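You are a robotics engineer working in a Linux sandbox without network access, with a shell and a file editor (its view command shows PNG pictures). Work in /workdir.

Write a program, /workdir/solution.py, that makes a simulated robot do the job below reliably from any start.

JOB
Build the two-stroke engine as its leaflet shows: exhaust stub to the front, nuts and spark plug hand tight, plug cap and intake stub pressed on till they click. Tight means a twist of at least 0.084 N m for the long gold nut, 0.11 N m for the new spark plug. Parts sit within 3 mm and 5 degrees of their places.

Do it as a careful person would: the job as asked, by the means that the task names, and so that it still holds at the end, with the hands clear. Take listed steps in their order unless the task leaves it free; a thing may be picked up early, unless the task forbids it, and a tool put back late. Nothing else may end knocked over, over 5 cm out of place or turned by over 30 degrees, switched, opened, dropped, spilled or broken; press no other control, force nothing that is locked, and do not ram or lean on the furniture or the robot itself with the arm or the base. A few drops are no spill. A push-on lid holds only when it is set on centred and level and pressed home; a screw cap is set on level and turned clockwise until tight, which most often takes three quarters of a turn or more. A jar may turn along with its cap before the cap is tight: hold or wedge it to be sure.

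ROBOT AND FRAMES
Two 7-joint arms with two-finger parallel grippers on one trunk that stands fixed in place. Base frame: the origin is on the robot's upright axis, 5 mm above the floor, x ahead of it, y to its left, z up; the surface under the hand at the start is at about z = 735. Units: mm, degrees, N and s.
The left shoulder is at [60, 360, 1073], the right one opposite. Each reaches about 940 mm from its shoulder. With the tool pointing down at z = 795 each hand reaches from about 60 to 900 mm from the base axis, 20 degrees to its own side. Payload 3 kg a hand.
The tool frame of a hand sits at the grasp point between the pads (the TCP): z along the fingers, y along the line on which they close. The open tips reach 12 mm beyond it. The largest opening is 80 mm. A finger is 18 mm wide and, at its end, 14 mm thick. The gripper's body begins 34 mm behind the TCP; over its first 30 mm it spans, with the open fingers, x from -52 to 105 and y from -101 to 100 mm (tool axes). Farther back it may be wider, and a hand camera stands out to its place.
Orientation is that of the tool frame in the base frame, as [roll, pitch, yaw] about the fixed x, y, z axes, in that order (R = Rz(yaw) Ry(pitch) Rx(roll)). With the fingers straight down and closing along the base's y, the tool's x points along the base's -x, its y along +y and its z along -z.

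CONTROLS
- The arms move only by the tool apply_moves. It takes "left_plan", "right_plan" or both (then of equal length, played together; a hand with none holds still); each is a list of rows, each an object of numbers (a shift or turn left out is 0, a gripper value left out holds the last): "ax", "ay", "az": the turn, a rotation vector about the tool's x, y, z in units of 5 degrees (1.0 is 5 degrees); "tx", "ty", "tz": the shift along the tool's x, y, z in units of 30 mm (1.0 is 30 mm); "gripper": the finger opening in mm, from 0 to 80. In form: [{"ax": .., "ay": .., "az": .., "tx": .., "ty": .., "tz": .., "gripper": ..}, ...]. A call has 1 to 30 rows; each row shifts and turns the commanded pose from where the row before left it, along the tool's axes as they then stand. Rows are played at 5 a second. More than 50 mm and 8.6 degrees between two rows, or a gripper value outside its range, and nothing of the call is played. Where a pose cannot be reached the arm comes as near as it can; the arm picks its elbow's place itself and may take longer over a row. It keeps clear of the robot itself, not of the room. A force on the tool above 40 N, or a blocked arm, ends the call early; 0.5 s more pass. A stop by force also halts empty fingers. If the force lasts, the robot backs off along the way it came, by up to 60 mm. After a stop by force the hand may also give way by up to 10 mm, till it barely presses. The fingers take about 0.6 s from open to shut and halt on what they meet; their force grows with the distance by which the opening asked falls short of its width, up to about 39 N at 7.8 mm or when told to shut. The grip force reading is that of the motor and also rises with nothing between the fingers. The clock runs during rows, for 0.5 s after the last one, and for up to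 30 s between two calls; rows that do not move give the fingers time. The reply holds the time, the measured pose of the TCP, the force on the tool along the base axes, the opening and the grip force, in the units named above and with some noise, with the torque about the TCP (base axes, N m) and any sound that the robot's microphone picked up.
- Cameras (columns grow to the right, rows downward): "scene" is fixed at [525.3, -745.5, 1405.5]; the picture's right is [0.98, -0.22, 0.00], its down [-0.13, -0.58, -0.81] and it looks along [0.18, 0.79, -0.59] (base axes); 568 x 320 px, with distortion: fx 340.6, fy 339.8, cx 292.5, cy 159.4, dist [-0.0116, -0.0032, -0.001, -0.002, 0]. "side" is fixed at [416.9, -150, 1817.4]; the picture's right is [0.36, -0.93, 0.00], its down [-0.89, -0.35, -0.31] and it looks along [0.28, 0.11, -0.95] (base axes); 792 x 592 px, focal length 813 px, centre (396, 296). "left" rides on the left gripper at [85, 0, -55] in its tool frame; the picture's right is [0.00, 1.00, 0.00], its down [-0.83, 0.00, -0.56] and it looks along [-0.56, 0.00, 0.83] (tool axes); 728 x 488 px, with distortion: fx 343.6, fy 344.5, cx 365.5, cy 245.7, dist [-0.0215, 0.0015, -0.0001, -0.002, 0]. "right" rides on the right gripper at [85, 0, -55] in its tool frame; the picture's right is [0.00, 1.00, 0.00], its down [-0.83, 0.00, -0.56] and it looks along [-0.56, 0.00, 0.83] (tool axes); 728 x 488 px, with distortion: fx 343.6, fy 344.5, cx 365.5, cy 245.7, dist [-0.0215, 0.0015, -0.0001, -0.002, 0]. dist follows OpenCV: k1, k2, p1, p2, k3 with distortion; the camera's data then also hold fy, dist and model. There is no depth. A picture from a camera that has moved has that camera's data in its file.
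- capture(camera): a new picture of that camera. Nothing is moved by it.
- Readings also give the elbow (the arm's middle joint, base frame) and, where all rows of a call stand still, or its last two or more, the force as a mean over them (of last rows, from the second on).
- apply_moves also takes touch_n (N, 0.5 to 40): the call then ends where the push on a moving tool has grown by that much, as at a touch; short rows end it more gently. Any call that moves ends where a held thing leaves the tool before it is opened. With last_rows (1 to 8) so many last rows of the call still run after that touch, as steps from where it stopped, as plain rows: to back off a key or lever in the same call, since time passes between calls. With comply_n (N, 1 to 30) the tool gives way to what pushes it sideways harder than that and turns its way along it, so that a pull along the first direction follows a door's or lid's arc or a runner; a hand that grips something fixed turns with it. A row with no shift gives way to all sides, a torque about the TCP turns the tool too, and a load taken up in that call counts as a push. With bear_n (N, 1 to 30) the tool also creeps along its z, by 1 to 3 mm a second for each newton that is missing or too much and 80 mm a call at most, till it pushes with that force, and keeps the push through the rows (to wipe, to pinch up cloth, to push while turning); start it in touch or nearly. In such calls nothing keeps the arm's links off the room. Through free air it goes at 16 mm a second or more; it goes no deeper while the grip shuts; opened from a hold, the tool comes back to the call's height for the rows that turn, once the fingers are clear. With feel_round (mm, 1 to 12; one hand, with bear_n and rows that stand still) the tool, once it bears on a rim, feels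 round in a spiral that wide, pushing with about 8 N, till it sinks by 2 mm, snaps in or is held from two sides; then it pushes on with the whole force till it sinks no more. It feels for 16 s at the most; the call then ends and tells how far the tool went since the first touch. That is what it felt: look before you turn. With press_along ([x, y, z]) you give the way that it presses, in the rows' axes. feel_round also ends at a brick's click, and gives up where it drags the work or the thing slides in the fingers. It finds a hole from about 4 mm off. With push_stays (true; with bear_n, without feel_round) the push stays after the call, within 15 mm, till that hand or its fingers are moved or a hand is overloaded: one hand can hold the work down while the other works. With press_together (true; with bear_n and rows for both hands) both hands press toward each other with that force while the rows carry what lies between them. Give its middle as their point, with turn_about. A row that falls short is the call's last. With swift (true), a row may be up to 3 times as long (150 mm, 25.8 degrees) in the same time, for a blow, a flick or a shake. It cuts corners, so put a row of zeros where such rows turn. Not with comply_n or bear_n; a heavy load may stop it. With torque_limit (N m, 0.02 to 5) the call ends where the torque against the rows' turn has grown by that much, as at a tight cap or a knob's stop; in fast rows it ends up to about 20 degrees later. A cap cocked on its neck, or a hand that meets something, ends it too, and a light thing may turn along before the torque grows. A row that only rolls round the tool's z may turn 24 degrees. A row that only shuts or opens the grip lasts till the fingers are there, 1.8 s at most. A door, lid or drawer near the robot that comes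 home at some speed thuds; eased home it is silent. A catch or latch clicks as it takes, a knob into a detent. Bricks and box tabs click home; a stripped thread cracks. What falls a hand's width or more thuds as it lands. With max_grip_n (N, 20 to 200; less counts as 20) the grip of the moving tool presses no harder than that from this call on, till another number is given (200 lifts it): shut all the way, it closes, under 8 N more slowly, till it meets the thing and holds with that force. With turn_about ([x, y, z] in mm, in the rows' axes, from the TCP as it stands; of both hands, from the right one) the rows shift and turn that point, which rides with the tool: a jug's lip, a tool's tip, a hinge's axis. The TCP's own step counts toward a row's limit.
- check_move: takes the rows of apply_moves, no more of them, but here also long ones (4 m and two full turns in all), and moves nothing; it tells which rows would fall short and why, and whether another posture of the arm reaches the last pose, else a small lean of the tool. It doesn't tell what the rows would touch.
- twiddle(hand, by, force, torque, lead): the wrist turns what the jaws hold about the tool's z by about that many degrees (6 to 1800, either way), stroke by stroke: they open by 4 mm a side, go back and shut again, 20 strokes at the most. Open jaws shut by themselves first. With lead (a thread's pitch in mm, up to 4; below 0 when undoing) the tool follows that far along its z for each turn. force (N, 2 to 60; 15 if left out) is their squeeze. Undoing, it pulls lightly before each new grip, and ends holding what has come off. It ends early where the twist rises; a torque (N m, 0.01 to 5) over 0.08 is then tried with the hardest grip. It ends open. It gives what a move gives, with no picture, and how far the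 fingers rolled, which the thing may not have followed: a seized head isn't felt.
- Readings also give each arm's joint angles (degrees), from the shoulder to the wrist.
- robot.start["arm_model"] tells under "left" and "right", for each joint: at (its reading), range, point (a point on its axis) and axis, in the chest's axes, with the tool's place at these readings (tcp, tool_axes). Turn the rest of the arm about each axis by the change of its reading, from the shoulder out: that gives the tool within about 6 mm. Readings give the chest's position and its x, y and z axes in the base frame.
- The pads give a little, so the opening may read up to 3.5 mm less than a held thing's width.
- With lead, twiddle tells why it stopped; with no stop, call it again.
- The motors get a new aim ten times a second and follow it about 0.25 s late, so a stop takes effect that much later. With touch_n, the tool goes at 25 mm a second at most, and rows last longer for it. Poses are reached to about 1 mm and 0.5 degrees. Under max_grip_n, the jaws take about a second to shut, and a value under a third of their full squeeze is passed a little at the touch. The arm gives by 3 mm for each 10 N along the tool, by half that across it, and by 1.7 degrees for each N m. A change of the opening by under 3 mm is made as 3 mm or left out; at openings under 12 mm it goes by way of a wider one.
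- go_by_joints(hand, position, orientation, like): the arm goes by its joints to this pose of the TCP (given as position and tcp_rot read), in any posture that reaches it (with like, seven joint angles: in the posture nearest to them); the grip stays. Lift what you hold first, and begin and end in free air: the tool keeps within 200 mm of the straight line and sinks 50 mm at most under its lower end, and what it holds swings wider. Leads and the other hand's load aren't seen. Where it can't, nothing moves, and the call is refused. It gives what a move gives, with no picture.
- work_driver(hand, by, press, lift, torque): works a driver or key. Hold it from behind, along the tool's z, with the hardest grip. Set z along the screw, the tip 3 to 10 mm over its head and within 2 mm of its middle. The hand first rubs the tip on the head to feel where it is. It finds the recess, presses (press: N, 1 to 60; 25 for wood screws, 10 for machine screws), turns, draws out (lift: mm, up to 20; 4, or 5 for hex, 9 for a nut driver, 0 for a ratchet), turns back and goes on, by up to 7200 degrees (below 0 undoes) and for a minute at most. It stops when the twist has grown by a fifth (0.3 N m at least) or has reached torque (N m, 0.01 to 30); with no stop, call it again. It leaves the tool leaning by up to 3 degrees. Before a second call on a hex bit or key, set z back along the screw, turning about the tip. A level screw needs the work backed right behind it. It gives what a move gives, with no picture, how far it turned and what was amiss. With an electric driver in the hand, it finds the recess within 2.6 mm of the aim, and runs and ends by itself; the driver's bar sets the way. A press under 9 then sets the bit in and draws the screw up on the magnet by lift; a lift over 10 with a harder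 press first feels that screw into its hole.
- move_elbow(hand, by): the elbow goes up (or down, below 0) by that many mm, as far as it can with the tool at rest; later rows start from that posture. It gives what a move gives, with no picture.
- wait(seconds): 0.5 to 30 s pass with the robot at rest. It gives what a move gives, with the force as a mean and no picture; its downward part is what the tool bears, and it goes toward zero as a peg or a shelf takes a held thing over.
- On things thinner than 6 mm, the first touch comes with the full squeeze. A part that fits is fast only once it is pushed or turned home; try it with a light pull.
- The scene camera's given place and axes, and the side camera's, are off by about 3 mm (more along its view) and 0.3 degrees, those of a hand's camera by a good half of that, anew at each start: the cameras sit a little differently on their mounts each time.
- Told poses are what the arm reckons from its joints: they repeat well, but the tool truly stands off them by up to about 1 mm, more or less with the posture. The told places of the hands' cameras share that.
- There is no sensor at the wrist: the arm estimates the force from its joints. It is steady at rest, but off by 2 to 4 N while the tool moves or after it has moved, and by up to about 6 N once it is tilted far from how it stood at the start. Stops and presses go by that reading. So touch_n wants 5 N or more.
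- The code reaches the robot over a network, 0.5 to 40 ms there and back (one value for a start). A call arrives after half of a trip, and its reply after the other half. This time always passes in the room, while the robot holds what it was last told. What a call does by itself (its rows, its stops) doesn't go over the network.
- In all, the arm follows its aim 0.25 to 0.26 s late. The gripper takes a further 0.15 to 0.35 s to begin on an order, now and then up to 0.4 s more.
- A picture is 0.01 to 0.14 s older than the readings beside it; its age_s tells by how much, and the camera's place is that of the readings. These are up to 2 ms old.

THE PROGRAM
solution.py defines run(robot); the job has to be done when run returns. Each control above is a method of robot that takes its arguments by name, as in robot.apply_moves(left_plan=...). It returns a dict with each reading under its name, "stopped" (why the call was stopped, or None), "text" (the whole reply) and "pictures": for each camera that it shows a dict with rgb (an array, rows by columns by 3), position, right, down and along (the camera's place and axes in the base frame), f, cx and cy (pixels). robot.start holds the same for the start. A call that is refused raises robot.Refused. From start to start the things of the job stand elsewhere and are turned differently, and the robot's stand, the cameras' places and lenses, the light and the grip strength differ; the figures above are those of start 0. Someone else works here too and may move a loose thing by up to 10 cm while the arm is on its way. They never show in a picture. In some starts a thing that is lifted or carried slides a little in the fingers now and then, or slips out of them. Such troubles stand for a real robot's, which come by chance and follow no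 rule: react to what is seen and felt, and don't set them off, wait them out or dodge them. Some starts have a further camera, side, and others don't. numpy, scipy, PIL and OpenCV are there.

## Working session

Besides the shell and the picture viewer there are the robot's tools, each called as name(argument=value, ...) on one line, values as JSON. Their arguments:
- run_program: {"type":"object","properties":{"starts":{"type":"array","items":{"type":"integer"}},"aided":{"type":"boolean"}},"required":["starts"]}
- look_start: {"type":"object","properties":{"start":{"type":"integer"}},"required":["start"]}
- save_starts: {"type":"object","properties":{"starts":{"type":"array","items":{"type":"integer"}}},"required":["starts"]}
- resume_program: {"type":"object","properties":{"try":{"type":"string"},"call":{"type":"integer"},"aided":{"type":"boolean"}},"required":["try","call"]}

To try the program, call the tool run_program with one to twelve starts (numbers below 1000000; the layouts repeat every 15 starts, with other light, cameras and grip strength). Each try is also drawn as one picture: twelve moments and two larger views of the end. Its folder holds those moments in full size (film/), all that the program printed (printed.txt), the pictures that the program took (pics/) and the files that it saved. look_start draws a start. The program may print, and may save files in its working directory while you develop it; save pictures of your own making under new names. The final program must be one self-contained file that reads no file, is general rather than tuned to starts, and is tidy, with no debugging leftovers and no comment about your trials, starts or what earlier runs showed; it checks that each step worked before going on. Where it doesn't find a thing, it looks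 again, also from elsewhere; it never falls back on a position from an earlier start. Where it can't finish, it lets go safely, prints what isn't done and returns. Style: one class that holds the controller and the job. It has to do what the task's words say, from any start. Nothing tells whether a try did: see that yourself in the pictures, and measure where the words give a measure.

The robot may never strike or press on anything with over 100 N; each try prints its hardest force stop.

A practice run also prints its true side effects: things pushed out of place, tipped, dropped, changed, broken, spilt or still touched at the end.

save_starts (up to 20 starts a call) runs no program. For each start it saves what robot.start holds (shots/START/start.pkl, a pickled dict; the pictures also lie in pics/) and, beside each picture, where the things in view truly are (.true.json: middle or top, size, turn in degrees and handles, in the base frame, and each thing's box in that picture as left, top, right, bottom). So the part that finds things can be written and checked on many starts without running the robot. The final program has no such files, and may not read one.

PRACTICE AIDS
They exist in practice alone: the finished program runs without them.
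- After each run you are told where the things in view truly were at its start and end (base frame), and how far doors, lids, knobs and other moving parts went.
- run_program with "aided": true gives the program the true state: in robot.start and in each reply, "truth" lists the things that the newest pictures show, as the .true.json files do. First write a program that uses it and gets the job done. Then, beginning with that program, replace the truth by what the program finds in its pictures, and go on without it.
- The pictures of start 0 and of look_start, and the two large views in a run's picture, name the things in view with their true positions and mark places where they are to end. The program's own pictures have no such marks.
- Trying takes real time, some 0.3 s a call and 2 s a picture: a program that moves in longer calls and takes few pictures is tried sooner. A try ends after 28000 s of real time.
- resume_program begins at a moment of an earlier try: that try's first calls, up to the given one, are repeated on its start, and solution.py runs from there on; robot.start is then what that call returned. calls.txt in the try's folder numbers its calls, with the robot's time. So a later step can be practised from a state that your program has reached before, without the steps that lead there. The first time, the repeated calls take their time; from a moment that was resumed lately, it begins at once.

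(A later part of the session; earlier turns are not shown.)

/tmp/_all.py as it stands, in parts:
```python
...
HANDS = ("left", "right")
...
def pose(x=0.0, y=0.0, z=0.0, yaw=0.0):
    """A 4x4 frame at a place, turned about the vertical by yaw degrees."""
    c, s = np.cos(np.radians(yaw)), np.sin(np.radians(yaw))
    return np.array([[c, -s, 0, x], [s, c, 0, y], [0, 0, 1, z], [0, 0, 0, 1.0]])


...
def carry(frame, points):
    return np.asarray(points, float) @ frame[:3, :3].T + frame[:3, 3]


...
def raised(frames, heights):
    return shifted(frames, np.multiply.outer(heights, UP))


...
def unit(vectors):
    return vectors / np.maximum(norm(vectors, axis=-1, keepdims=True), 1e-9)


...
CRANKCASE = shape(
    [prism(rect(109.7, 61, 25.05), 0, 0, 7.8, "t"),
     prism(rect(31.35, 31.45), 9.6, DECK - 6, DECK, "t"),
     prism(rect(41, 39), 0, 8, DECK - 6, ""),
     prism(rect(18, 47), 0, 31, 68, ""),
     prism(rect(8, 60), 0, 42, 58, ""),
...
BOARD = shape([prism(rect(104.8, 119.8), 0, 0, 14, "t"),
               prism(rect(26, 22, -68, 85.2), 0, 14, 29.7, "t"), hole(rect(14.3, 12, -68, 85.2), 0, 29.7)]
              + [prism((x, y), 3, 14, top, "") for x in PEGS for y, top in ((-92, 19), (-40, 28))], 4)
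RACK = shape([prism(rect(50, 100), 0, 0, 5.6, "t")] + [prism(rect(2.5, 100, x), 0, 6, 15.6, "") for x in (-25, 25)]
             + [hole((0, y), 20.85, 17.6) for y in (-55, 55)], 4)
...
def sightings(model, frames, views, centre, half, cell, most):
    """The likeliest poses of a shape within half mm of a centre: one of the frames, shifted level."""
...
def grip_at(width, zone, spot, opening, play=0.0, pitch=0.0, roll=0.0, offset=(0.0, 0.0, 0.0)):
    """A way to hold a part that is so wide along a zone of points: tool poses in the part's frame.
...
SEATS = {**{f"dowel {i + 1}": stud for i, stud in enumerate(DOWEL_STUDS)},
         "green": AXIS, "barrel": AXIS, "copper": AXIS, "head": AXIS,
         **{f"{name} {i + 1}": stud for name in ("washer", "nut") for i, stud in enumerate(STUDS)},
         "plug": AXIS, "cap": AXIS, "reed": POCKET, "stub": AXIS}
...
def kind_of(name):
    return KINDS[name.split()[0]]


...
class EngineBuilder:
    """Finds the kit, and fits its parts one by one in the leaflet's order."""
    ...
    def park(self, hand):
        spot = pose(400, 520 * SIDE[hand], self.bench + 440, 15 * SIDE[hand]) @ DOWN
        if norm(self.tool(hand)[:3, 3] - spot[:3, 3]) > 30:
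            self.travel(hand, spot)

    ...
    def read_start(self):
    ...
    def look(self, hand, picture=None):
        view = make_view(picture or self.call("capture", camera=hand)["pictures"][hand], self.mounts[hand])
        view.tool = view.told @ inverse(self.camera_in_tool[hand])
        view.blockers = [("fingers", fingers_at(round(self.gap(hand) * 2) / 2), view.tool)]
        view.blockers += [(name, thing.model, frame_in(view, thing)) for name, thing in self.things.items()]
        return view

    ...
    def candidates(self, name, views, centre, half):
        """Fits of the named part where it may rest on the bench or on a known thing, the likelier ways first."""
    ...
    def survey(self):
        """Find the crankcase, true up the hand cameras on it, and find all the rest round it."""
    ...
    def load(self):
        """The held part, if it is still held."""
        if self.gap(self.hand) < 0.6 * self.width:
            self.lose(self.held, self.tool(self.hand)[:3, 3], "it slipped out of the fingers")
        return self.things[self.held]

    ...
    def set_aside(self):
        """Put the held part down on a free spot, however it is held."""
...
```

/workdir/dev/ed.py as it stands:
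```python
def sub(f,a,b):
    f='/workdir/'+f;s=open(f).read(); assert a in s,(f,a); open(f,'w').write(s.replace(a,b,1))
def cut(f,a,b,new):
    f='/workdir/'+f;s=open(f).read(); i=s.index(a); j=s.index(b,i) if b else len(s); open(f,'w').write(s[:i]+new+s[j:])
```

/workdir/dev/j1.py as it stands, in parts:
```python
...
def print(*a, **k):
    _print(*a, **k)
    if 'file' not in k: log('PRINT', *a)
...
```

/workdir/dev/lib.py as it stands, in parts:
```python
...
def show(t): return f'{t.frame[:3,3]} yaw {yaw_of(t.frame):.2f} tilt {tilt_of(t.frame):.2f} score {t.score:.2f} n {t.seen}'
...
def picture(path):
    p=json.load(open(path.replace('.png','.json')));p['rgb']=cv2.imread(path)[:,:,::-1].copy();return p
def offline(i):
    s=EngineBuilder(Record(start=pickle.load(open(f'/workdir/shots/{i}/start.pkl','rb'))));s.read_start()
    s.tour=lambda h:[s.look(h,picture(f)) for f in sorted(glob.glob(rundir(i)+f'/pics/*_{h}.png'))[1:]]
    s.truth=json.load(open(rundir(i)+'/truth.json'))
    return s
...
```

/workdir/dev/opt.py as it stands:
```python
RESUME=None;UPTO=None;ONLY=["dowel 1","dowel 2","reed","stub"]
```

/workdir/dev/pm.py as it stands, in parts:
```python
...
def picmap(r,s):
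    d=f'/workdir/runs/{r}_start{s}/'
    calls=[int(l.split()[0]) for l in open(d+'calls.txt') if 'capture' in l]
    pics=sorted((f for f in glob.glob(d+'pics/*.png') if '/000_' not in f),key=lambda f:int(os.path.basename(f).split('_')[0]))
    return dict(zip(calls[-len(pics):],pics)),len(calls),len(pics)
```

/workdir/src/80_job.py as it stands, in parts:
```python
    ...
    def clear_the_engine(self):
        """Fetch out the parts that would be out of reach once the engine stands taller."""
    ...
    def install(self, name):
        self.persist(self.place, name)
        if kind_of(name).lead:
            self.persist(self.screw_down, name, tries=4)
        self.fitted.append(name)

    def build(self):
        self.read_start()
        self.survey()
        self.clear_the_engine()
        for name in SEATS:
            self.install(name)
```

```bash
cd /workdir && cat src/60_plan.py src/70_handle.py src/80_job.py
```

```text
    # ---- planning

    def crowding(self, terrain, hand, tools, gaps):
        """How far tool poses have to rise to be clear, and a cost for how close they then still are."""
        lifts = np.maximum(0.0, self.lift_needed(terrain, hand, tools, gaps))
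        near = self.overlaps(terrain, hand, raised(tools, lifts), gaps[-1:], ROOMY)
        return lifts, np.clip(near[:2].max(0), 0, 8) / 5 + 5 * (near[2] > -4)

    def best_taking(self, terrain, hand, part, frame, grip):
        """The easiest way to get a grip on a part at a frame: its cost, the part's like frame, and the tool in it."""
        likes = frame @ part.likes
        cost = self.strain(hand, raised(likes @ grip.taking, [[0], [50]])).max(0)
        likes, cost = likes[np.isfinite(cost)], cost[np.isfinite(cost)]
        if not len(likes):
            return Record(cost=np.inf)
        tools = likes @ grip.taking
        lifts, crowded = self.crowding(terrain, hand, tools, [grip.width, grip.opening])
        bite = bite_of(carry(inverse(grip.frame), grip.zone) - lifts[:, None, None] * tools[:, None, 2, :3])
        cost = np.where(bite < 0.4, np.inf, cost + crowded + 5 * np.maximum(0, 1 - bite) + self.dislike(tools))
        best = cost.argmin()
        return Record(cost=cost[best], hand=hand, grip=grip, like=likes[best], cramped=crowded[best] >= 5,
                      low=bool(part.face and lifts[best] > 0), swivel=0.0,
                      tool=inverse(likes[best]) @ raised(tools[best], lifts[best]))

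    def dislike(self, tools):
        """A cost for tool poses that are much like those that have failed."""
        return sum(6 * (norm((tools - failed) * [25, 25, 25, 1], axis=(1, 2)) < 15) for failed in self.shunned)

    def best_setting(self, terrain, hand, goal, hold, width):
        """The easiest of a goal's frames for a part with the tool at `hold` in it, and how far it has to fall."""
        cost = self.strain(hand, raised(goal.frames @ hold, [[0], [goal.depth + 20]])).max(0)
        frames, cost = goal.frames[np.isfinite(cost)], cost[np.isfinite(cost)]
        if not len(frames):
            return Record(cost=np.inf)
        drops, crowded = self.crowding(terrain, hand, raised(frames @ hold, goal.least_drop), [width, width + 8])
        drops += goal.least_drop
        cost = np.where(drops > goal.drop, np.inf, cost + crowded + 2 * drops / (goal.drop + 4))
        best = cost.argmin()
        return Record(cost=cost[best], frame=frames[best], drop=drops[best])

    def plan(self, name, frame, goal=None, terrain=None, grips=None):
        """The hand and grip that bring a part from a frame to a goal most easily, or None."""
        part, best = kind_of(name), Record(cost=np.inf)
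        terrain = terrain or self.terrain(but=name)
        for grip, hand in product(sorted(grips or part.grips, key=lambda grip: grip.cost), HANDS):
            if grip.cost >= best.cost:
                break
            way = self.best_taking(terrain, hand, part, frame, grip)
            way.cost += grip.cost
            if goal and way.cost < best.cost:
                way.cost += self.best_setting(terrain, hand, goal, grip.frame, grip.width).cost
            best = min(best, way, key=lambda option: option.cost)
        return best if np.isfinite(best.cost) else None

    def rate_variations(self, terrain, hand, frame, grip, trials):
        """Costs of variations (pitch, roll, yaw, offset, swivel) of a grip, mostly by the room that they leave."""
        tools, aside, swivels = np.tile(np.eye(4), (len(trials), 1, 1)), trials[:, 4], trials[:, 6]
        tools[:, :3, :3] = Rotation.from_euler("ZXY", trials[:, 2::-1] * [-1, 1, 1], degrees=True).as_matrix()
        tools = frame @ grip.spot @ DOWN @ tools @ shifted(inverse(PAD_SPOT), -trials[:, 3:6])
        arm, arriving = self.posture(hand, tools, swivels), self.posture(hand, tools)
        cost, excess = self.effort(hand, arm, UTMOST)
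        excess += np.maximum(0, np.abs(arm.turn + wrap(arriving.turn - arm.turn)) - UTMOST.turn)
        bite = bite_of((carry(frame, grip.zone) - tools[:, None, :3, 3]) @ tools[:, :3, :3])
        cost = cost / 2 + norm(trials[:, [1, 3, 4, 6]] / [10, 5, 9, 35], axis=1) ** 2 + 10 * np.maximum(0, 1 - bite) ** 2
        excess += np.maximum(0, np.abs(aside * tools[:, 2, 1]) - 2.5) + 5 * (bite < 0.3)
        rough = np.maximum(0, depth_in(terrain(0), tools, np.vstack([PALM[::30], fingers_at(30).skin[::20]])))
        left, rated = np.argsort(cost / 4 + excess + rough / 3)[:1200], np.full(len(trials), np.inf)
        openings = np.minimum(80, grip.opening + 8 * np.ceil(np.abs(aside[left]) / 4))
        for opening in np.unique(openings):
            some = left[openings == opening]
            for margin, value in ROOM_VALUES.items():
                lifts = self.lift_needed(terrain, hand, tools[some], [grip.width, opening],
                                         (TIGHT, margin, margin), swivels[some])
                if margin == 0:
                    faults = excess[some] + np.maximum(0, lifts) / 3
                    rated[some] = sum(ROOM_VALUES.values()) + np.where(faults > 0, faults + cost[some] / 4, cost[some])
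                some = some[(lifts <= 0) & (excess[some] == 0)]
                rated[some] -= value
        return rated + self.dislike(tools)

    def cramped_ways(self, name, frame, terrain):
        """Ways to a part that the usual grips hardly get at, bred from very many hand poses."""
        part, ways = kind_of(name), []
        chance = np.random.default_rng(len(self.shunned))
        likes = frame @ part.half_turns
        likes = likes[likes[:, 2, 2] > likes[:, 2, 2].max() - 1]
        for hand, like, grip in product(HANDS, likes, [grip for grip in part.grips if not grip.cost]):
            limits = np.array([180 if len(part.rests) > 1 else 45, 25 if part.model.radius < 35 else 8, grip.play,
                               6, 33 if part.model.radius < 15 and grip.play > 45 else 2, 5, 65])
            best = chance.uniform(-limits, limits, (60000, 7))
            best = best[np.argsort(self.rate_variations(terrain, hand, like, grip, best))]
            for parents, scatter in zip((60, 60, 40, 30, 20, 12, 8, 5, 3), np.geomspace(1.5, 0.2, 9)):
                steps = chance.normal(0, scatter, (720 // parents, parents, 7)) * [5, 4, 6, 2, 6, 2, 8]
                trials = np.clip(best[:parents] + np.vstack([0 * steps[:1], steps]), -limits, limits)
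                rated = self.rate_variations(terrain, hand, like, grip, trials.reshape(-1, 7)).reshape(-1, parents)
                best = trials[rated.argmin(0), np.arange(parents)][np.argsort(rated.min(0))]
                if rated.min() > sum(ROOM_VALUES.values()) + 15 * scatter:
                    break
            pitch, roll, yaw, *offset, swivel = best[0]
            opening = min(80, grip.opening + 2 * abs(offset[1]))
            grip = grip_at(grip.width, grip.zone, grip.spot @ pose(yaw=yaw), opening, 0.0, pitch, roll, offset)
            ways.append(Record(cost=rated.min() + 5, hand=hand, grip=grip, like=like, cramped=True, low=False,
                               swivel=swivel, tool=grip.taking))
        return [way for way in ways if way.cost < sum(ROOM_VALUES.values())]

    def next_way(self, name, seat, terrain):
        """The easiest way for a part to its seat, or else to a place on the bench that helps; or None."""
        frame, best, cramped = self.things[name].frame, Record(cost=np.inf), None
        unavoidable = seat and min(grip.cost + self.best_setting(terrain, hand, seat, grip.frame, grip.width).cost
                                   for grip in kind_of(name).grips if grip.cost < 4 for hand in HANDS)
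        for detour, goal in enumerate([seat] + self.way_stations(name)):
            if not goal or best.cost < DETOUR * detour + 3:
                continue
            ways = [way for way in [self.plan(name, frame, goal, terrain)] if way]
            if detour and min([best.cost - DETOUR * detour] + [way.cost for way in ways]) > 8:
                cramped = self.cramped_ways(name, frame, terrain) if cramped is None else cramped
                ways += [Record(**vars(way)) for way in cramped
                         if np.isfinite(self.best_setting(terrain, way.hand, goal, way.grip.frame, way.grip.width).cost)]
            for way in ways:
                way.cost, way.detour = way.cost + (DETOUR * detour or -min(unavoidable, 20)), detour
            best = min([best] + ways, key=lambda way: way.cost)
        return best if np.isfinite(best.cost) else None

    def in_the_way(self, name):
        """The loose parts that keep the hands from a part."""
        loose = [other for other in SEATS if other in self.things and other not in self.fitted and other != name]
        fixed = [thing for other, thing in self.things.items() if other not in loose and other != name]
        way = self.next_way(name, None, terrain_of(fixed, self.bench))
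        return [other for other in loose if way and self.lift_needed(
            terrain_of([self.things[other]], 0), way.hand, way.like @ way.tool, [way.grip.opening]) > 0]

    def seat_of(self, name):
        """The goal for a part on the engine. A gasket is let go before the palm gets between the studs."""
        part = kind_of(name)
        seat, depth = self.things[part.base].frame @ pose(*SEATS[name], part.seat), part.mouth - part.seat
        return Record(frames=seat @ part.seat_turns, depth=depth, drop=part.drop, base=part.base,
                      least_drop=max(0.0, depth - 36) if part.face else 0.0)

    def way_stations(self, name):
        """Goals on the bench, the most helpful first: upright, lying with the top toward the robot, and anyhow."""
        part = kind_of(name)
        fallen = np.array([turn @ rests[0] @ half for rests in part.rests[1:] for turn in turns(45)
                           for half in part.half_turns]).reshape(-1, 4, 4)
        choices = turns(30), fallen[fallen[:, 0, 2] < -0.6], fallen[fallen[:, 2, 2] > -0.9], fallen
        return [self.free_spots(name, frames) for frames in choices if len(frames)]

    def free_spots(self, name, rests):
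        """A goal on the bench in front of the crankcase, well away from other things."""
        room = cv2.distanceTransform(np.uint8(self.terrain(but=name)(0) < self.bench + 1), cv2.DIST_L2, 3)
        spots = carry(self.things["crankcase"].frame, list(product(range(-160, 281, 20), (-135, -160, -185), [0])))
        space = np.minimum(height_at(room, spots), kind_of(name).model.radius + 70)
        spots = spots[space > space.max() - 8]
        frames = shifted(rests, spots[::1 + len(spots) // 6, None]).reshape(-1, 4, 4)
        return Record(frames=frames, depth=0.0, drop=4.0, base=None, least_drop=0.0)

    # ---- taking and setting down

    def lose(self, name, place, reason):
        self.things.pop(name, None)
        self.missing[name], self.held = place, None
        raise Setback(reason)

    def follow(self, name, views, reaches):
        """Refit a resting part to close views. It counts as missing if the last view should show it but does not."""
        known = self.things[name]
        if len(visible_edges(views[-1], known)[0]) > len(known.model.points) / 4:
            if self.match(name, known.frame, views[-1:], reaches, sink=0.7).score < PRESENT:
                self.lose(name, known.frame[:3, 3], "it was no longer at its place")
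            self.register(name, self.match(name, known.frame, views, reaches, sink=0.7))
        return self.things[name].frame

    def approach(self, name, way):
        """Bring the open fingers round a part, watching it on the way down. Gives the last picture."""
        hand, views, target, opening = way.hand, [], way.like @ way.tool, way.grip.opening
        self.things[name].frame = way.like
        self.make_way_for(hand)
        height = max(70, self.lift_needed(self.terrain(), hand, target, [opening], ROOMY, way.swivel) + 8)
        if not self.travel(hand, raised(target, height), gap=opening, descent=height, swivel=way.swivel):
            raise Setback("the hand was stopped on its way")
        terrain = self.terrain(but=name)
        for height, reaches in ((height, (10, 6, 3, 2)), (25, (10, 6, 3, 2)), (2 * way.low, (4, 2)))[not way.cramped:]:
            views.append(self.look(hand))
            target = self.follow(name, views, reaches) @ way.tool
            if self.lift_needed(terrain, hand, target, [opening - 2], (0, -2, 0), way.swivel) > 3:
                raise Setback("it was not quite where it had been seen")
            target = raised(target, height)
            self.settle(hand, target, speed=25 if easy(way) else 8, touch_n=7)
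            if norm(self.tool(hand)[:3, 3] - target[:3, 3]) > 3:
                self.shunned.append(way.like @ way.tool)
                raise Setback("the hand could not get at it")
        if way.low and not self.move(hand, raised(self.aim[hand], -4), speed=5, touch_n=5):
            self.move(hand, raised(self.aim[hand], 0.3), rest=1)
        views.append(self.look(hand))
        self.follow(name, views, (4, 2))
        return views[-1]

    def take(self, name, way):
        hand, grip, part = way.hand, way.grip, kind_of(name)
        view = self.approach(name, way)
        thing = self.things[name]
        if part.face:
            self.colours[name] = colour_of(view, thing, part.face)
        self.set_gap(hand, 0, max_grip_n=part.squeeze)
        if not grip.width - 4 < self.gap(hand) < grip.width + 3:
            self.shunned.append(view.tool)
            self.set_gap(hand, min(80, max(grip.opening, self.gap(hand) + 4)))
            self.lose(name, thing.frame[:3, 3], "the fingers did not close on it")
        off = inverse(view.tool @ PAD_SPOT) @ thing.frame @ grip.taking @ PAD_SPOT
        frame = PAD_SPOT @ twist(off[:3, 3] * [1, 0, 1], rotvec(off) * [0, 1, 0]) @ inverse(grip.frame @ PAD_SPOT)
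        self.register(name, guess(part.model, frame, np.ones(6), held=True))
        self.hand, self.held, self.width = hand, name, grip.width
        self.rise(32, speed=50)
        self.check_hold()

    def rise(self, least, speed=80):
        """Lift the working hand straight up, out of all tight places."""
        aim, gap = self.aim[self.hand], self.gap(self.hand)
        lift = self.lift_needed(self.terrain(), self.hand, aim, [gap], ROOMY) + 10
        self.move(self.hand, raised(aim, max(lift, least)), speed=speed, rest=1)

    def load(self):
        """The held part, if it is still held."""
        if self.gap(self.hand) < 0.6 * self.width:
            self.lose(self.held, self.tool(self.hand)[:3, 3], "it slipped out of the fingers")
        return self.things[self.held]

    def check_hold(self):
        """See whether the held part has sunk or swung between the pads. Gives the picture."""
        known, view = self.load(), self.look(self.hand)
        plumb = twist((0, 0, PAD + 2), (0, np.degrees(np.arctan2(-view.tool[2, 0], -view.tool[2, 2])), 0))

        def trial(sink, swing, spin, slack, reaches):
            frame = plumb @ twist((0, 0, sink), (0, swing, 0)) @ inverse(plumb) @ known.frame @ pose(yaw=spin)
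            thing = guess(known.model, frame, slack, known.names, held=True, axes=inverse(frame) @ plumb)
            fit([thing], [view], reaches)
            return thing

        spins = (0, 30) if kind_of(self.held).period == 60 else (0,)
        best = firm = trial(0, 0, 0, [0.02, 1, 0.02, 0.05, 0.05, 0.2], (5, 3, 2))
        if firm.score < max(0.7, known.score - 0.12):
            best = max((trial(*change, [0.1, 1, 2, 1, 5, 1], (7, 4, 3, 2))
                        for change in product((0, 3, 6, -3), (0, -7, 7, -14, 14), spins)),
                       key=lambda thing: thing.score * thing.seen)
        self.register(self.held, best if best.score * best.seen > (firm.score + 0.12) * firm.seen else firm)
        return view

    def centre(self, frame):
        """Bring the held part to a frame in small steps, till it is well centred."""
        target = frame @ inverse(self.load().frame)
        self.settle(self.hand, raised(target, 2), speed=40)
        for attempt in range(7):
            miss = target[:3, 3] - self.tool(self.hand)[:3, 3]
            if attempt and norm(miss[:2]) < 0.3 + 0.05 * attempt:
                break
            self.move(self.hand, shifted(self.aim[self.hand], miss * [0.7, 0.7, 1]), speed=15)

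    def line_up(self, goal):
        """Hold the part just over its goal, going by pictures that show both. Gives the chosen setting, or None."""
        for _ in range(4):
            held = self.load()
            setting = self.best_setting(self.terrain(), self.hand, goal, inverse(held.frame), self.width)
            if not np.isfinite(setting.cost):
                break
            arrived = self.travel(self.hand, raised(setting.frame, goal.depth + 16) @ inverse(held.frame), load=held,
                                  descent=goal.depth + 16 - setting.drop)
            view = self.check_hold()
            if not arrived or norm(rotvec(inverse(held.frame) @ self.load().frame)) > 3:
                continue
            if goal.base:
                base = self.things[goal.base]
                seen = guess(base.model, base.frame, [1, 1, 0.5, 0.005, 0.005, 0.3], base.names)
                fit([seen], [view], (4, 2))
                setting.frame = seen.frame @ inverse(base.frame) @ setting.frame
            for _ in range(3):
                before = carry(self.load().frame, held.model.skin)
                self.centre(raised(setting.frame, goal.depth + 4))
                self.check_hold()
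                if norm(carry(self.load().frame, held.model.skin) - before, axis=1).max() < 0.8:
                    break
            return setting
        return None

    def height_over(self, frame):
        return (self.tool(self.hand) @ self.load().frame)[2, 3] - frame[2, 3]

    def bear(self, force, **options):
        """Push straight down with a force."""
        self.move(self.hand, rest=5, bear_n=force, press_along=(-self.tool(self.hand)[2, :3]).tolist(), **options)

    def lower(self, frame, heights):
        """Lower the held part by stages, feeling for the way in where it catches. Gives its height over the frame."""
        for speed, height in zip((10, 20), heights):
            while (start := self.height_over(frame)) > height + 1:
                if self.move(self.hand, raised(self.aim[self.hand], height - start), speed=speed, touch_n=6):
                    break
                if (caught := self.height_over(frame)) < max(0.0, heights[-1]) + 2:
                    return caught
                self.bear(9, feel_round=3)
                if self.height_over(frame) > caught - 1.5:
                    return caught
        return self.height_over(frame)

    def press_home(self):
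        """Push the held part on. Tells whether it clicked."""
        self.sounds = set()
        self.bear(30)
        if not self.sounds & CLICKS:
            self.move(self.hand, raised(self.aim[self.hand], -35), speed=12)
        return bool(self.sounds & CLICKS)

    def put(self, goal):
        """Set the held part down at a goal and leave it. Tells whether that worked; if not, it is still held."""
        for _ in range(3):
            if not (setting := self.line_up(goal)):
                break
            last = setting.drop or -3.0
            height = self.lower(setting.frame, (max(goal.depth - 7, last), last))
            if height < max(min(goal.depth - 2.2, goal.drop + 6), 2):
                if not (goal.base and kind_of(self.held).pressed) or self.press_home():
                    self.leave(setting.frame)
                    return True
            self.aim[self.hand] = self.tool(self.hand)
            self.rise(goal.depth + 16 - height, speed=40)
            self.check_hold()
        return False

    def leave(self, frame):
        """Let go of the held part, which is to come to rest at a frame, and rise from it."""
        self.set_gap(self.hand, self.width + 8)
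        self.register(self.held, guess(kind_of(self.held).model, frame, np.ones(6)))
        self.held = None
        self.rise(35)

    def set_aside(self):
        """Put the held part down on a free spot, however it is held."""
        held, tool = self.load(), self.tool(self.hand)
        spot = self.free_spots(self.held, np.eye(4)).frames[0][:3, 3]
        skin = carry(tool @ held.frame, held.model.skin)
        self.travel(self.hand, shifted(tool, spot - (*skin.mean(0)[:2], skin[:, 2].min() - 40)), load=held)
        self.move(self.hand, raised(self.aim[self.hand], -60), speed=20, touch_n=6)
        self.leave(self.tool(self.hand) @ held.frame)

    # ---- the job

    def on_guide(self, name, views):
        """The best fit of a part on its seat, with its height over that seat."""
        part, goal = kind_of(name), self.seat_of(name)
        spin = 0.01 if part.period == ROUND else 10 if part.lead else 1
        fits = [guess(part.model, raised(frame, -depth), [0.5, 0.5, 3, 1, 1, spin], (name,))
                for frame in goal.frames[:4 if part.lead else 1] for depth in np.arange(0, part.thread + 1, 2.0)]
        for thing in fits:
            fit([thing], views, (4, 3, 2))
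        best = max(fits, key=lambda thing: thing.score)
        best.height = best.frame[2, 3] - goal.frames[0][2, 3]
        if part.face and not any(alike(colour_of(view, best, part.face), self.colours[name]) for view in views):
            best.score = 0.0
        return best

    def confirm(self, name):
        """Make sure by pictures that a part is on its seat. Gives its height over the seat."""
        place = self.seat_of(name).frames[0][:3, 3]
        thing = self.on_guide(name, [self.look(self.hand)])
        if thing.score < FOUND or thing.seen < 25:
            thing = self.on_guide(name, self.look_at(place + thing.model.middle, 170, 2, but=name))
        if thing.score < PRESENT:
            self.lose(name, place, "it is not on its seat")
        thing.frame = pose(*thing.frame[:3, 3], yaw_of(thing.frame))
        self.register(name, thing)
        return thing.height

    def bring(self, name, seat=None):
        """Carry a part to its seat, or else to a better place on the bench. Tells whether it is on the seat."""
        way = self.next_way(name, seat, self.terrain(but=name))
        for other in self.in_the_way(name) if seat and not easy(way) else ():
            if not easy(way):
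                self.persist(self.fetch, other, tries=3)
                way = self.next_way(name, seat, self.terrain(but=name))
        if not way:
            raise Setback("no hand can get at it")
        self.take(name, way)
        for goal in ([seat] + self.way_stations(name))[way.detour:]:
            if self.put(goal):
                return goal is seat
        self.set_aside()
        self.lose(name, self.tool(self.hand)[:3, 3], "it had to be put aside")

    def place(self, name):
        """Get a part onto its seat."""
        part, seat = kind_of(name), self.seat_of(name)
        if name in self.missing:
            fell_at = self.missing[name]
            if not part.pressed and fell_at is not None and norm((fell_at - seat.frames[0][:3, 3])[:2]) < 45:
                with suppress(Setback):
                    if self.confirm(name) < 2.5 or part.slides_down:
                        return
        if name in self.missing:
            self.search(name)
        if not any(self.bring(name, seat) for _ in range(5)):
            raise Setback("it could not be brought to its seat")
        if self.confirm(name) > 2.5 and not (part.slides_down or part.pressed):
            raise Setback("it does not sit right")

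    def twiddle(self, name, by, torque):
        """Turn a nut or the plug by at most so many degrees. Tells whether it got as tight as the torque."""
        while by > 30:
            reply = self.call("twiddle", hand=self.hand, by=min(by, 1800), lead=kind_of(name).lead, torque=torque)
            self.aim[self.hand] = self.tool(self.hand)
            if "rose to the torque" in reply["text"]:
                return True
            rolled = re.search(r"fingers rolled: ([\d.]+)", reply["text"])
            by -= max(float(rolled[1]) if rolled else 0, 360)
        return False

    def screw_down(self, name):
        """Turn a nut or the plug that stands on its thread till it is tight."""
        if name in self.missing:
            self.place(name)
        part, frame = kind_of(name), self.things[name].frame
        if not (way := self.plan(name, frame, grips=part.grips[:1])):
            raise Setback("no hand can turn it")
        self.hand = way.hand
        self.make_way_for(way.hand)
        self.travel(way.hand, raised(way.like @ way.tool, 30), gap=way.grip.opening)
        seen = self.on_guide(name, [self.look(way.hand)])
        self.settle(way.hand, shifted(way.like @ way.tool, (seen.frame - frame)[:3, 3]), touch_n=7)
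        snug = self.twiddle(name, 360 * float(max(seen.height + part.thread, 0) + 3) / part.lead, SNUG)
        if snug:
            self.twiddle(name, 90, HAND_TIGHT)
        self.rise(35)
        if self.confirm(name) > 1.8 - part.thread or not snug:
            raise Setback("it is not tight")

    def clear_the_engine(self):
        """Fetch out the parts that would be out of reach once the engine stands taller."""
        tower = guess(TOWER, self.things["crankcase"].frame, np.ones(6))
        for name in list(SEATS)[list(SEATS).index("copper"):]:
            if name in self.things:
                if not self.plan(name, self.things[name].frame, terrain=self.terrain(name, [tower])):
                    with suppress(Setback):
                        self.persist(self.fetch, name, tries=3)

    def fetch(self, name):
        if name in self.missing:
            self.search(name)
        self.bring(name)

    def persist(self, step, name, tries=7):
        """Try a step on a part till it works."""
        for tries_left in reversed(range(tries)):
            try:
                return step(name)
            except Setback as trouble:
                print(f"The {kind_of(name).label}: {trouble}.")
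                if not tries_left:
                    raise

    def install(self, name):
        self.persist(self.place, name)
        if kind_of(name).lead:
            self.persist(self.screw_down, name, tries=4)
        self.fitted.append(name)

    def build(self):
        self.read_start()
        self.survey()
        self.clear_the_engine()
        for name in SEATS:
            self.install(name)
```

```bash
cd /workdir && cat dev/devmix.py dev/p2.py dev/p3.py dev/lg.sh dev/ed.py dev/crop.py dev/pm.py
```

```text
import pickle, time, json, os, traceback
np.set_printoptions(precision=2, suppress=True, linewidth=200)
_LOG = open('log.txt', 'w', buffering=1)
def log(*a): print(*a, file=_LOG)
def fs(f): return f'{f[:3,3]} r{rotvec(f)}'
def show(t): return f'{t.frame[:3,3]} yaw {yaw_of(t.frame):.2f} tilt {tilt_of(t.frame):.2f} score {t.score:.2f} n {t.seen}'
class Dev(EngineBuilder):
    ncall = 0; truth = (); verbose = True
    def call(self, control, **a):
        r = super().call(control, **a); self.ncall += 1
        if r.get('truth'): self.truth = r['truth']
        if control == 'capture': self.pic = r['text'].strip(); return r
        h = a.get('hand') or ('left' if 'left_plan' in a else 'right')
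        ex = [t[:330] for t in r['text'].split('\n') if not t.startswith(('left_', 'right_', 'clock', 'chest', 'right joints', 'left joints', 'stops so far', 'hardest press'))]
        opt = {k: v for k, v in a.items() if not k.endswith('_plan') and k not in ('hand', 'position', 'orientation', 'like')}
        if control == 'go_by_joints': log(f'  #{self.ncall} joints {h}', np.round(a['like']), np.round(np.array(r[h + '_joint angles']) - a['like']))
        if ex or (self.verbose and opt and list(opt)!=['touch_n']):
            log(f'  #{self.ncall} {control} {h} {opt} p{r.get(h+"_position")} F{r.get(h+"_force")} gap {r.get(h+"_finger_gap")}/{r.get(h+"_finger_force")}', ' | '.join(ex).replace("the force on the tool changed by as much as was asked; the commanded pose now lies on the row's line, as far along as the tool got", 'TOUCH'))
        return r
    def tr(self, word):
        return [(t['centre'], t['yaw'], t['tilt']) for t in self.truth if word in t['name']]
    def save(self, tag):
        log(f'CHECKPOINT {tag} call {self.ncall} clock {self.reading["clock"]}')
        pickle.dump({k: v for k, v in self.__dict__.items() if k not in ('robot', 'reading')}, open(f'ck{self.ncall}.pkl', 'wb'))
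    def restore(self, path):
        self.__dict__.update(pickle.load(open(path, 'rb')))
exec(open('/workdir/dev/lib.py').read())
def desc(s,w):
    f=w.like@w.tool;a=s.posture(w.hand,f,w.swivel);T=s.terrain(s.cur)
    m=[max([m for m in range(14) if s.overlaps(T,w.hand,f,[w.grip.opening],(1,m,m),w.swivel)[k]<0.01],default=-1) for k in (1,2)]
    d=inverse(w.grip.frame)@w.grip.taking
    return f'{w.hand[0].upper()} c{w.cost:.0f} tilt{180-tilt_of(f):.0f} m{m} turn{a.turn:.0f} swivel{w.swivel:.0f} q5={a.roll:.0f} bend{a.bend:.0f} span{a.span:.0f} w{w.grip.width} open{w.grip.opening:.0f} roll{np.degrees(f[2,1]):.0f} bite{bite_of(carry(inverse(w.tool),w.grip.zone)):.1f}'
class F(EngineBuilder):
    def take(s,n,w):
        s.cur=n;s.w=w
        if w.cost>6: s.out+=f'\n    {n} {desc(s,w)} {time.time()-s.t0:.0f}s'
    def put(s,g):
        b=s.best_setting(s.terrain(s.cur),s.w.hand,g,s.w.grip.frame,s.w.grip.width)
        s.things[s.cur].frame=b.frame
        if not g.base: s.out+=f' {s.cur}->bench tilt {tilt_of(b.frame):.0f}'
        return True
    def confirm(s,n): return 0
    def screw_down(s,n):
        s.things[n].frame=raised(s.things[n].frame,-6)
        if not s.plan(n,s.things[n].frame,grips=kind_of(n).grips[:1]): s.out+=f' [{n} NO SCREW]'
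    def persist(s,step,n,tries=1):
        try: step(n)
        except Setback as e: s.out+=f'\n    [{n} {e}]';s.things[n].frame=s.seat_of(n).frames[0]
for i in map(int,sys.argv[1:]):
    s=offline(i);s.__class__=F;s.things,s.mounts,s.bench=pickle.load(open(f'/workdir/dev/world{i}.pkl','rb'));s.t0=time.time();s.out=f'{i}:'
    if 'dowel 2' not in s.things: s.register('dowel 2',guess(DOWEL,pose(568,37,s.bench+5.3,113)@twist(turn=(90,0,0))@pose(z=-7.5),[1]*6))
    s.clear_the_engine()
    for n in SEATS: s.install(n)
    print(s.out,f'| {time.time()-s.t0:.0f}s',flush=True)
src=open('/workdir/dev/p2.py').read();exec(src[:src.index('class F')])
import inspect
for a in sys.argv[1:]:
    i,n=a.split(':');i=int(i);n=n.replace('_',' ')
    s=offline(i);s.things,s.mounts,s.bench=pickle.load(open(f'/workdir/dev/world{i}.pkl','rb'));s.cur=n
    if n not in s.things: s.register(n,guess(DOWEL,pose(568,37,s.bench+5.3,113)@twist(turn=(90,0,0))@pose(z=-7.5),[1]*6))
    print([(o,carry(inverse(t.frame),carry(s.things[n].frame,[(0,0,0),(0,0,15)])).round().tolist()) for o,t in s.things.items() if norm(t.frame[:3,3]-s.things[n].frame[:3,3])<180])
    for o in SEATS:
        if o!=n: s.things.pop(o,None)
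    t=time.time();code=inspect.getsource(EngineBuilder.cramped_ways).replace('if way.cost < sum(ROOM_VALUES.values())','');import textwrap;exec(textwrap.dedent(code))
    W=sorted(cramped_ways(s,n,s.things[n].frame,s.terrain(n)),key=lambda w:w.cost);print(a,'%.0fs'%(time.time()-t))
    for w in W[:3]: print('   ',desc(s,w))
#!/bin/bash
# lg.sh RUN START from to : log between checkpoints
sed -n "/CHECKPOINT $3/,/CHECKPOINT ${4:-zzz}/p" /workdir/runs/$1_start$2/log.txt | grep -v "^Mon\|^Tue\|max_grip_n" | sed -E "s/, 'press_along': \[[^]]*\]//; s/ +/ /g; s/\[ /[/g; s/ \]/]/g; s/apply_moves //; s/; the commanded pose is now the measured one//; s/stopped in row/row/; s/ \((left|right) hand\)//; s/'//g" | cut -c1-${W:-210}
def sub(f,a,b):
    f='/workdir/'+f;s=open(f).read(); assert a in s,(f,a); open(f,'w').write(s.replace(a,b,1))
def cut(f,a,b,new):
    f='/workdir/'+f;s=open(f).read(); i=s.index(a); j=s.index(b,i) if b else len(s); open(f,'w').write(s[:i]+new+s[j:])
# crop.py NAME box scale cols files...
from pm import *
import sys,cv2,numpy as np,glob
name,box,sc,cols=sys.argv[1],eval(sys.argv[2]),float(sys.argv[3]),int(sys.argv[4]);ims=[]
for a in sys.argv[5:]:
    r,s,n=a.split(':')
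    for k in n.split(','):
        f=picmap(r,s)[0][int(k)];im=cv2.imread(f)
        if box: im=im[box[1]:box[3],box[0]:box[2]]
        im=cv2.resize(im[::-1,::-1],None,fx=sc,fy=sc,interpolation=cv2.INTER_CUBIC if sc>1 else cv2.INTER_AREA);im=(255*(im/255.)**.75).astype(np.uint8);cv2.putText(im,f'{s}:{k}',(3,14),0,.5,(0,255,255),1);ims.append(im)
ims+=[0*ims[0]]*(-len(ims)%cols)
cv2.imwrite(f'/workdir/view/{name}.png',np.vstack([np.hstack(ims[i:i+cols]) for i in range(0,len(ims),cols)]))
import glob,os
def picmap(r,s):
    d=f'/workdir/runs/{r}_start{s}/'
    calls=[int(l.split()[0]) for l in open(d+'calls.txt') if 'capture' in l]
    pics=sorted((f for f in glob.glob(d+'pics/*.png') if '/000_' not in f),key=lambda f:int(os.path.basename(f).split('_')[0]))
    return dict(zip(calls[-len(pics):],pics)),len(calls),len(pics)
```

```bash
cd /workdir && cat dev/lib.py && cat > /tmp/e.py <<'EOF'
import sys; sys.path.insert(0,'/workdir/dev')
from ed import *
sub('src/60_plan.py','''            grip = grip_at(grip.width, grip.zone, grip.spot @ pose(yaw=yaw), opening, 0.0, pitch, roll, offset)
''','''            like, spot = (like @ pose(yaw=yaw), grip.spot) if grip.play > 45 else (like, grip.spot @ pose(yaw=yaw))
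            grip = grip_at(grip.width, grip.zone, spot, opening, 0.0, pitch, roll, offset)
''')
EOF
python3 /tmp/e.py; export OMP_NUM_THREADS=1; dev/mk.sh dev/devmix.py dev/opt.py dev/j1.py; cd dev; (python3 p2.py 14 1 > /tmp/a.txt 2>&1 &  python3 p2.py 11 10 > /tmp/b.txt 2>&1; wait); cat /tmp/a.txt /tmp/b.txt
```

```text
import glob,json,sys,os,pickle
_src=''.join(open(f).read() for f in sorted(glob.glob('/workdir/src/*.py')))
open('/tmp/_all.py','w').write(_src)
exec(compile(_src,'/tmp/_all.py','exec'))
np.set_printoptions(precision=2,suppress=True,linewidth=180)
CAM_IN_TOOL=np.array([[0,-0.828,-0.5607,85],[1,0,0,0],[0,-0.5607,0.828,-55],[0,0,0,1.]])
def new_mount(): return guess(None,np.eye(4),[2,2,3,.25,.25,.25])
def loadview(path,mounts,gap=80):
    p=json.load(open(path.replace('.png','.json')));p['rgb']=cv2.imread(path)[:,:,::-1].copy()
    key=(path.split('/pics')[0],path.split('_')[-1][:-4])
    v=make_view(p,mounts.setdefault(key,new_mount()));v.path=path
    if key[1] in('left','right'):
        v.tool=v.told@inverse(CAM_IN_TOOL); v.blockers.append(('fingers',fingers_at(gap),v.tool))
    return v
def draw(view,things,sc=3,pad=25,reach=2,maxw=900):
    ms=[m for t in things if (m:=find_edges(view,t,reach))]
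    if not ms: return np.zeros((10,10,3),np.uint8)
    px=np.vstack([m.pixels for m in ms]);H,W=view.rgb.shape[:2]
    x0,y0=np.maximum(px.min(0)-pad,0).astype(int);x1,y1=np.minimum(px.max(0)+pad,[W,H]).astype(int)
    sc=min(sc,maxw/max(x1-x0,y1-y0))
    im=cv2.resize(view.rgb[y0:y1,x0:x1,::-1],None,fx=sc,fy=sc,interpolation=cv2.INTER_CUBIC)
    im=(255*(im/255.)**0.75).astype(np.uint8)
    for m in ms:
        ok=np.abs(edge_terms(m,0.8)[0])<0.8
        for p,o in zip(m.pixels,ok):
            cv2.circle(im,tuple(np.round((((p-[x0,y0]+.5)*sc-.5)*8)).astype(int)),9,(0,255,0) if o else (255,0,255),-1,cv2.LINE_AA,3)
    return im[::-1,::-1].copy()
def montage(name,ims,cols=3):
    rows=[]
    for k in range(0,len(ims),cols):
        r=ims[k:k+cols];H=max(m.shape[0] for m in r)
        rows.append(np.hstack([np.pad(m,((0,H-m.shape[0]),(0,4),(0,0))) for m in r]))
    W=max(r.shape[1] for r in rows)
    cv2.imwrite(f'/workdir/view/{name}.png',np.vstack([np.pad(r,((0,4),(0,W-r.shape[1]),(0,0))) for r in rows]))
def show(t): return f'{t.frame[:3,3]} yaw {yaw_of(t.frame):.2f} tilt {tilt_of(t.frame):.2f} score {t.score:.2f} n {t.seen}'
def fitdims(build,dims,free,thing,views,reaches=(3,2,2),mounts=(),others=()):
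    """joint refinement of the pose and of the free dimensions"""
    for reach in reaches:
      for it in range(3):
        thing.model=build(Record(**dims))
        fit([thing]+list(others),views,(reach,),mounts)
        n=len(free)+6;A=np.diag(np.r_[1/thing.slack**2,np.ones(len(free))*0.3]);b=np.zeros(n)
        alts=[build(Record(**{**dims,k:dims[k]+1e-4})) for k in free]
        for v in views:
            m=find_edges(v,thing,reach)
            if not m: continue
            miss,w,J,_=edge_terms(m,max(0.8,reach*0.4))
            eye=inverse(inverse(camera_of(v))@frame_in(v,thing))[:3,3]
            P=edges_from(thing.model,eye)[0]
            idx=np.argmin(((m.points[:,None]-P[None])**2).sum(2),1)
            D=[]
            for a in alts:
                Q=edges_from(a,eye)[0]
                D.append(((Q-P)[idx]*J[:,:3]).sum(1)/1e-4 if Q.shape==P.shape else 0*miss)
            J=np.c_[J,np.array(D).T];A+=(J.T*w*4)@J;b+=(J.T*w*4)@miss
        s=np.linalg.solve(A,b);thing.frame=thing.frame@twist(s[:3],s[3:6])
        for k,d in zip(free,s[6:]): dims[k]+=d
    thing.model=build(Record(**dims));fit([thing]+list(others),views,(2,),mounts)
    print({k:round(float(dims[k]),2) for k in free}); print(show(thing))
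import time
def rundir(i): return f'/workdir/runs/013_start{i}' if i<12 else f'/workdir/runs/014_start{i}'
def picture(path):
    p=json.load(open(path.replace('.png','.json')));p['rgb']=cv2.imread(path)[:,:,::-1].copy();return p
def offline(i):
    s=EngineBuilder(Record(start=pickle.load(open(f'/workdir/shots/{i}/start.pkl','rb'))));s.read_start()
    s.tour=lambda h:[s.look(h,picture(f)) for f in sorted(glob.glob(rundir(i)+f'/pics/*_{h}.png'))[1:]]
    s.truth=json.load(open(rundir(i)+'/truth.json'))
    return s
def calibrated(i):
    s=offline(i);things,s.mounts,sw=pickle.load(open(f'/tmp/cal{i}.pkl','rb'));s.things=things;s.bench=things['crankcase'].frame[2,3]
    V=[s.look(h,s.robot.start['pictures'][h]) for h in HANDS]+s.tour('left')+s.tour('right')
    for v,w in zip(V,sw): v.sway=w
    return s,V
1727 solution.py
14:
    dowel 2 R c26 tilt3 m[4, 13] turn-56 swivel-1 q5=1 bend28 span552 w10.5 open25 roll-0 bite0.8 20s dowel 2->bench tilt 90
    dowel 2 L c12 tilt45 m[13, 13] turn7 swivel0 q5=57 bend57 span567 w10.5 open20 roll-0 bite0.5 21s | 26s
1:
    cap R c9 tilt12 m[13, 13] turn-51 swivel0 q5=2 bend40 span681 w20.6 open33 roll-0 bite1.5 13s cap->bench tilt 0
    dowel 2 R c15 tilt39 m[13, 13] turn101 swivel-4 q5=21 bend20 span717 w10.5 open28 roll-0 bite0.9 19s dowel 2->bench tilt 0 | 24s
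11:
    dowel 1 R c27 tilt23 m[4, 13] turn19 swivel-37 q5=22 bend72 span684 w10.5 open56 roll3 bite0.6 16s dowel 1->bench tilt 0
    dowel 2 R c21 tilt16 m[6, 6] turn-77 swivel-47 q5=66 bend77 span715 w10.5 open22 roll8 bite0.8 23s dowel 2->bench tilt 0 | 28s
10:
    reed R c15 tilt43 m[9, 10] turn-155 swivel4 q5=46 bend30 span712 w50 open66 roll-2 bite1.0 15s reed->bench tilt 0
    dowel 1 L c13 tilt45 m[11, 13] turn111 swivel0 q5=48 bend71 span714 w10.5 open20 roll-0 bite1.1 16s
    [dowel 2 no hand can get at it] | 32s
```

```bash
cd /workdir && cat > /tmp/e.py <<'EOF'
import sys; sys.path.insert(0,'/workdir/dev')
from ed import *
cut('src/80_job.py','    def build(self):',None,'''    def build(self):
        """Do the whole job, or as much of it as can be done, and end with the hands empty and clear."""
        troubles = Setback, self.robot.Refused
        self.read_start()
        try:
            self.survey()
            self.clear_the_engine()
            for name in SEATS:
                self.install(name)
            print("The engine is built.")
        except troubles as trouble:
            print(f"Stopped: {trouble}. Not fitted: {', '.join(name for name in SEATS if name not in self.fitted)}.")
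        with suppress(*troubles):
            if self.held:
                self.set_aside()
        for hand in HANDS:
            with suppress(*troubles):
                self.park(hand)


def run(robot):
    EngineBuilder(robot).build()
''')
EOF
python3 /tmp/e.py; W=260 dev/lg.sh 021 4 "dowel 1" | tail -25; ls runs/021_start4; tail -30 runs/021_start4/calls.txt | cut -c1-120
```

```text
PRINT The dowel: no hand can get at it.
Traceback (most recent call last):
 File "solution.py", line 1628, in run
 for n in ONLY or list(SEATS)[:UPTO]: s.install(n)
 ~~~~~~~~~^^^
 File "solution.py", line 1607, in _install
 return EngineBuilder.install(s, n)
 ~~~~~~~~~~~~~~~~~~~~~^^^^^^
 File "solution.py", line 1537, in install
 self.persist(self.place, name)
 ~~~~~~~~~~~~^^^^^^^^^^^^^^^^^^
 File "solution.py", line 1530, in persist
 return step(name)
 File "solution.py", line 1477, in place
 if not any(self.bring(name, seat) for _ in range(5)):
 ~~~^^^^^^^^^^^^^^^^^^^^^^^^^^^^^^^^^^^^^^^^^^
 File "solution.py", line 1477, in <genexpr>
 if not any(self.bring(name, seat) for _ in range(5)):
 ~~~~~~~~~~^^^^^^^^^^^^
 File "solution.py", line 1458, in bring
 raise Setback("no hand can get at it")
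<run_path>.Setback: no hand can get at it

PRINT FAILED Setback(no hand can get at it)
PRINT fitted 0
calls.txt
ck34.pkl
ck55.pkl
film
film.png
log.txt
pics
printed.txt
solution.py
52 106.8 s apply_moves
53 106.9 s capture
54 109.7 s apply_moves
55 109.7 s capture
56 112.5 s apply_moves
57 112.6 s capture
58 114.5 s apply_moves
59 114.5 s capture
60 117.9 s apply_moves
61 117.9 s capture
62 124.4 s apply_moves
63 125.7 s apply_moves
64 125.7 s capture
65 126.7 s apply_moves
66 130.4 s apply_moves
67 130.4 s capture
68 133.9 s apply_moves
69 135.2 s apply_moves
70 135.2 s capture
71 136.1 s apply_moves
72 141.0 s apply_moves
73 142.3 s apply_moves
74 142.3 s capture
75 143.4 s apply_moves
76 145.5 s apply_moves
77 147.2 s apply_moves
78 147.2 s capture
79 151.0 s apply_moves
80 151.1 s capture
81 185.0 s apply_moves
```

```bash
cd /workdir && W=260 dev/lg.sh 021 4 "dowel 1" | head -22; cd dev; python3 crop.py a None 0.7 2 021:4:55,57,59,61
```

```text
CHECKPOINT dowel 1 call 34 clock 85.0
PLAN dowel 1 right c3 det0 tilt 0 grip 0 yaw -165 turn -29 span 464 open 20 0s
 at [598.5 -366.93 734.23] yaw 15.00 tilt 0.00 score 0.75 n 322 
 hold #48 [0.26 0.01 -15.66] r[0.37 0.19 0.1] 0.69/55 LOOSE 9.6
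 #50 right {} p[683.1, 6.4, 961.2] F[-0.5, 0.2, -0.5] gap 0.0/29.7 heard: thud, thud | row 12: the held thing left the tool
 LOSE #50 dowel 1 [683.1 6.4 961.2] [([583.0, -88.0, 740.0], 91.0, 90), ([778.0, -396.0, 742.0], 44.0, 0)]
PRINT The dowel: it slipped out of the fingers.
 guide #51 h -1.2 [28.15 27.97 86.27] r[-0. -0.01 -0.] 0.28/67
 guide #55 h -1.7 [28.09 28.03 85.83] r[-0.28 -0.05 -0.] 0.25/129
 LOSE #55 dowel 1 [687.69 19.43 822.17] [([583.0, -88.0, 740.0], 91.0, 90), ([778.0, -396.0, 742.0], 44.0, 0)]
CHECKPOINT search call 55 clock 109.7
 spot #80 dowel 1 [589.78 -90.22 740.03] yaw 81.93 tilt 90.80 score 0.58 n 202
 TRUE [([583.0, -88.0, 740.0], 91.0, 90), ([778.0, -396.0, 742.0], 44.0, 0)]
PLAN dowel 1 None 6s
PLAN dowel 1 None 6s
PRINT The dowel: no hand can get at it.
PLAN dowel 1 None 6s
PLAN dowel 1 None 6s
PRINT The dowel: no hand can get at it.
PLAN dowel 1 None 7s
PLAN dowel 1 None 7s
PRINT The dowel: no hand can get at it.
```

View /workdir/view/a.png

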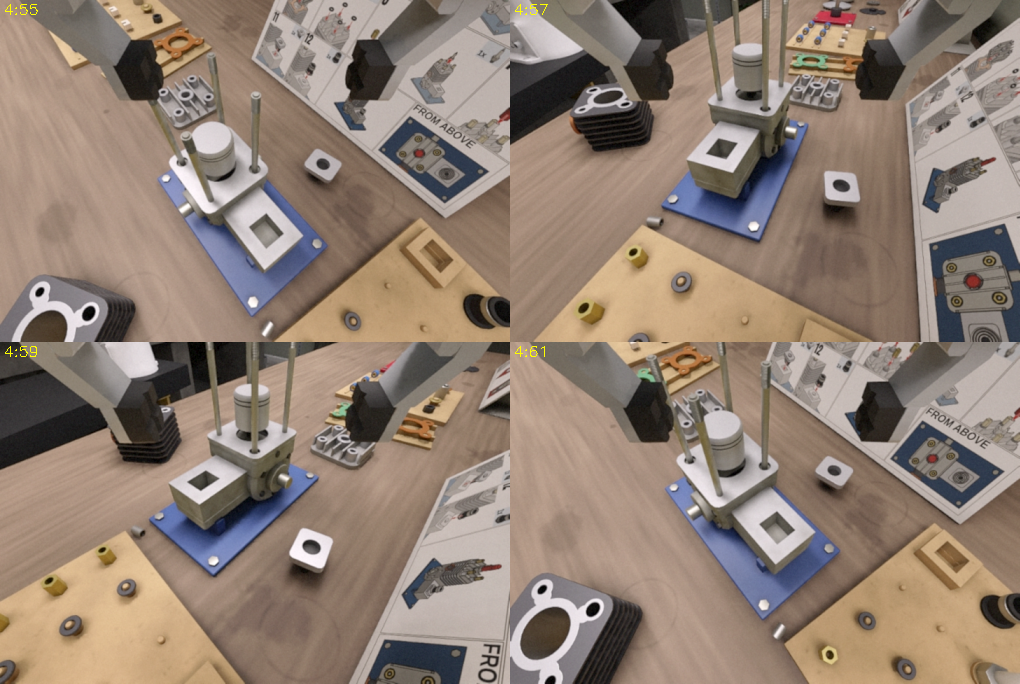

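```bash
cd /workdir/dev && cat > ck.py <<'EOF'
exec(open('/workdir/dev/lib.py').read())
from pm import picmap
def restored(run,start,ck):
    s=offline(int(start)%15);s.__dict__.update({k:v for k,v in pickle.load(open(f'/workdir/runs/{run}_start{start}/ck{ck}.pkl','rb')).items() if k not in('shoulder','models')})
    P=picmap(run,start)[0]
    def view(n,gap=80):
        h=P[n].split('_')[-1][:-4];s.reading=dict(s.reading);s.reading[h+'_finger_gap']=gap
        return s.look(h,picture(P[n]))
    s.view=view
    for n,t in s.things.items():
        t.model=kind_of(n).model if n in SEATS else {'crankcase':CRANKCASE,'board':BOARD,'rack':RACK}.get(n,t.model)
    return s
EOF
cat > /tmp/t.py <<'EOF'
exec(open('/workdir/dev/ck.py').read())
s=restored('021',4,55);V=[s.view(n) for n in (57,59,61)];n='dowel 1';part=kind_of(n)
print([unit(v.told[:3,3]-(583,-88,740))[2] for v in V],[norm(v.told[:3,3]-(583,-88,740)) for v in V],s.bench)
S=sightings(part.model,raised(part.rests[1],s.bench),V,np.array([687,19.]),(170,170),1.0,40)
for sc,f in S[:14]: print(round(sc,2),carry(f,part.model.middle),np.degrees(np.arctan2(f[1,2],f[0,2])).round())
for t in s.candidates(n,V,np.array([687,19.]),(170,170)): print(carry(t.frame,part.model.middle),show(t))
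EOF
export OMP_NUM_THREADS=1; PYTHONPATH=. python3 /tmp/t.py
```

```text
Traceback (most recent call last):
  File "/tmp/t.py", line 1, in <module>
    exec(open('/workdir/dev/ck.py').read())
    ~~~~^^^^^^^^^^^^^^^^^^^^^^^^^^^^^^^^^^^
  File "<string>", line 1, in <module>
  File "<string>", line 4, in <module>
  File "/tmp/_all.py", line 9, in <module>
    import cv2
ModuleNotFoundError: No module named 'cv2'
```

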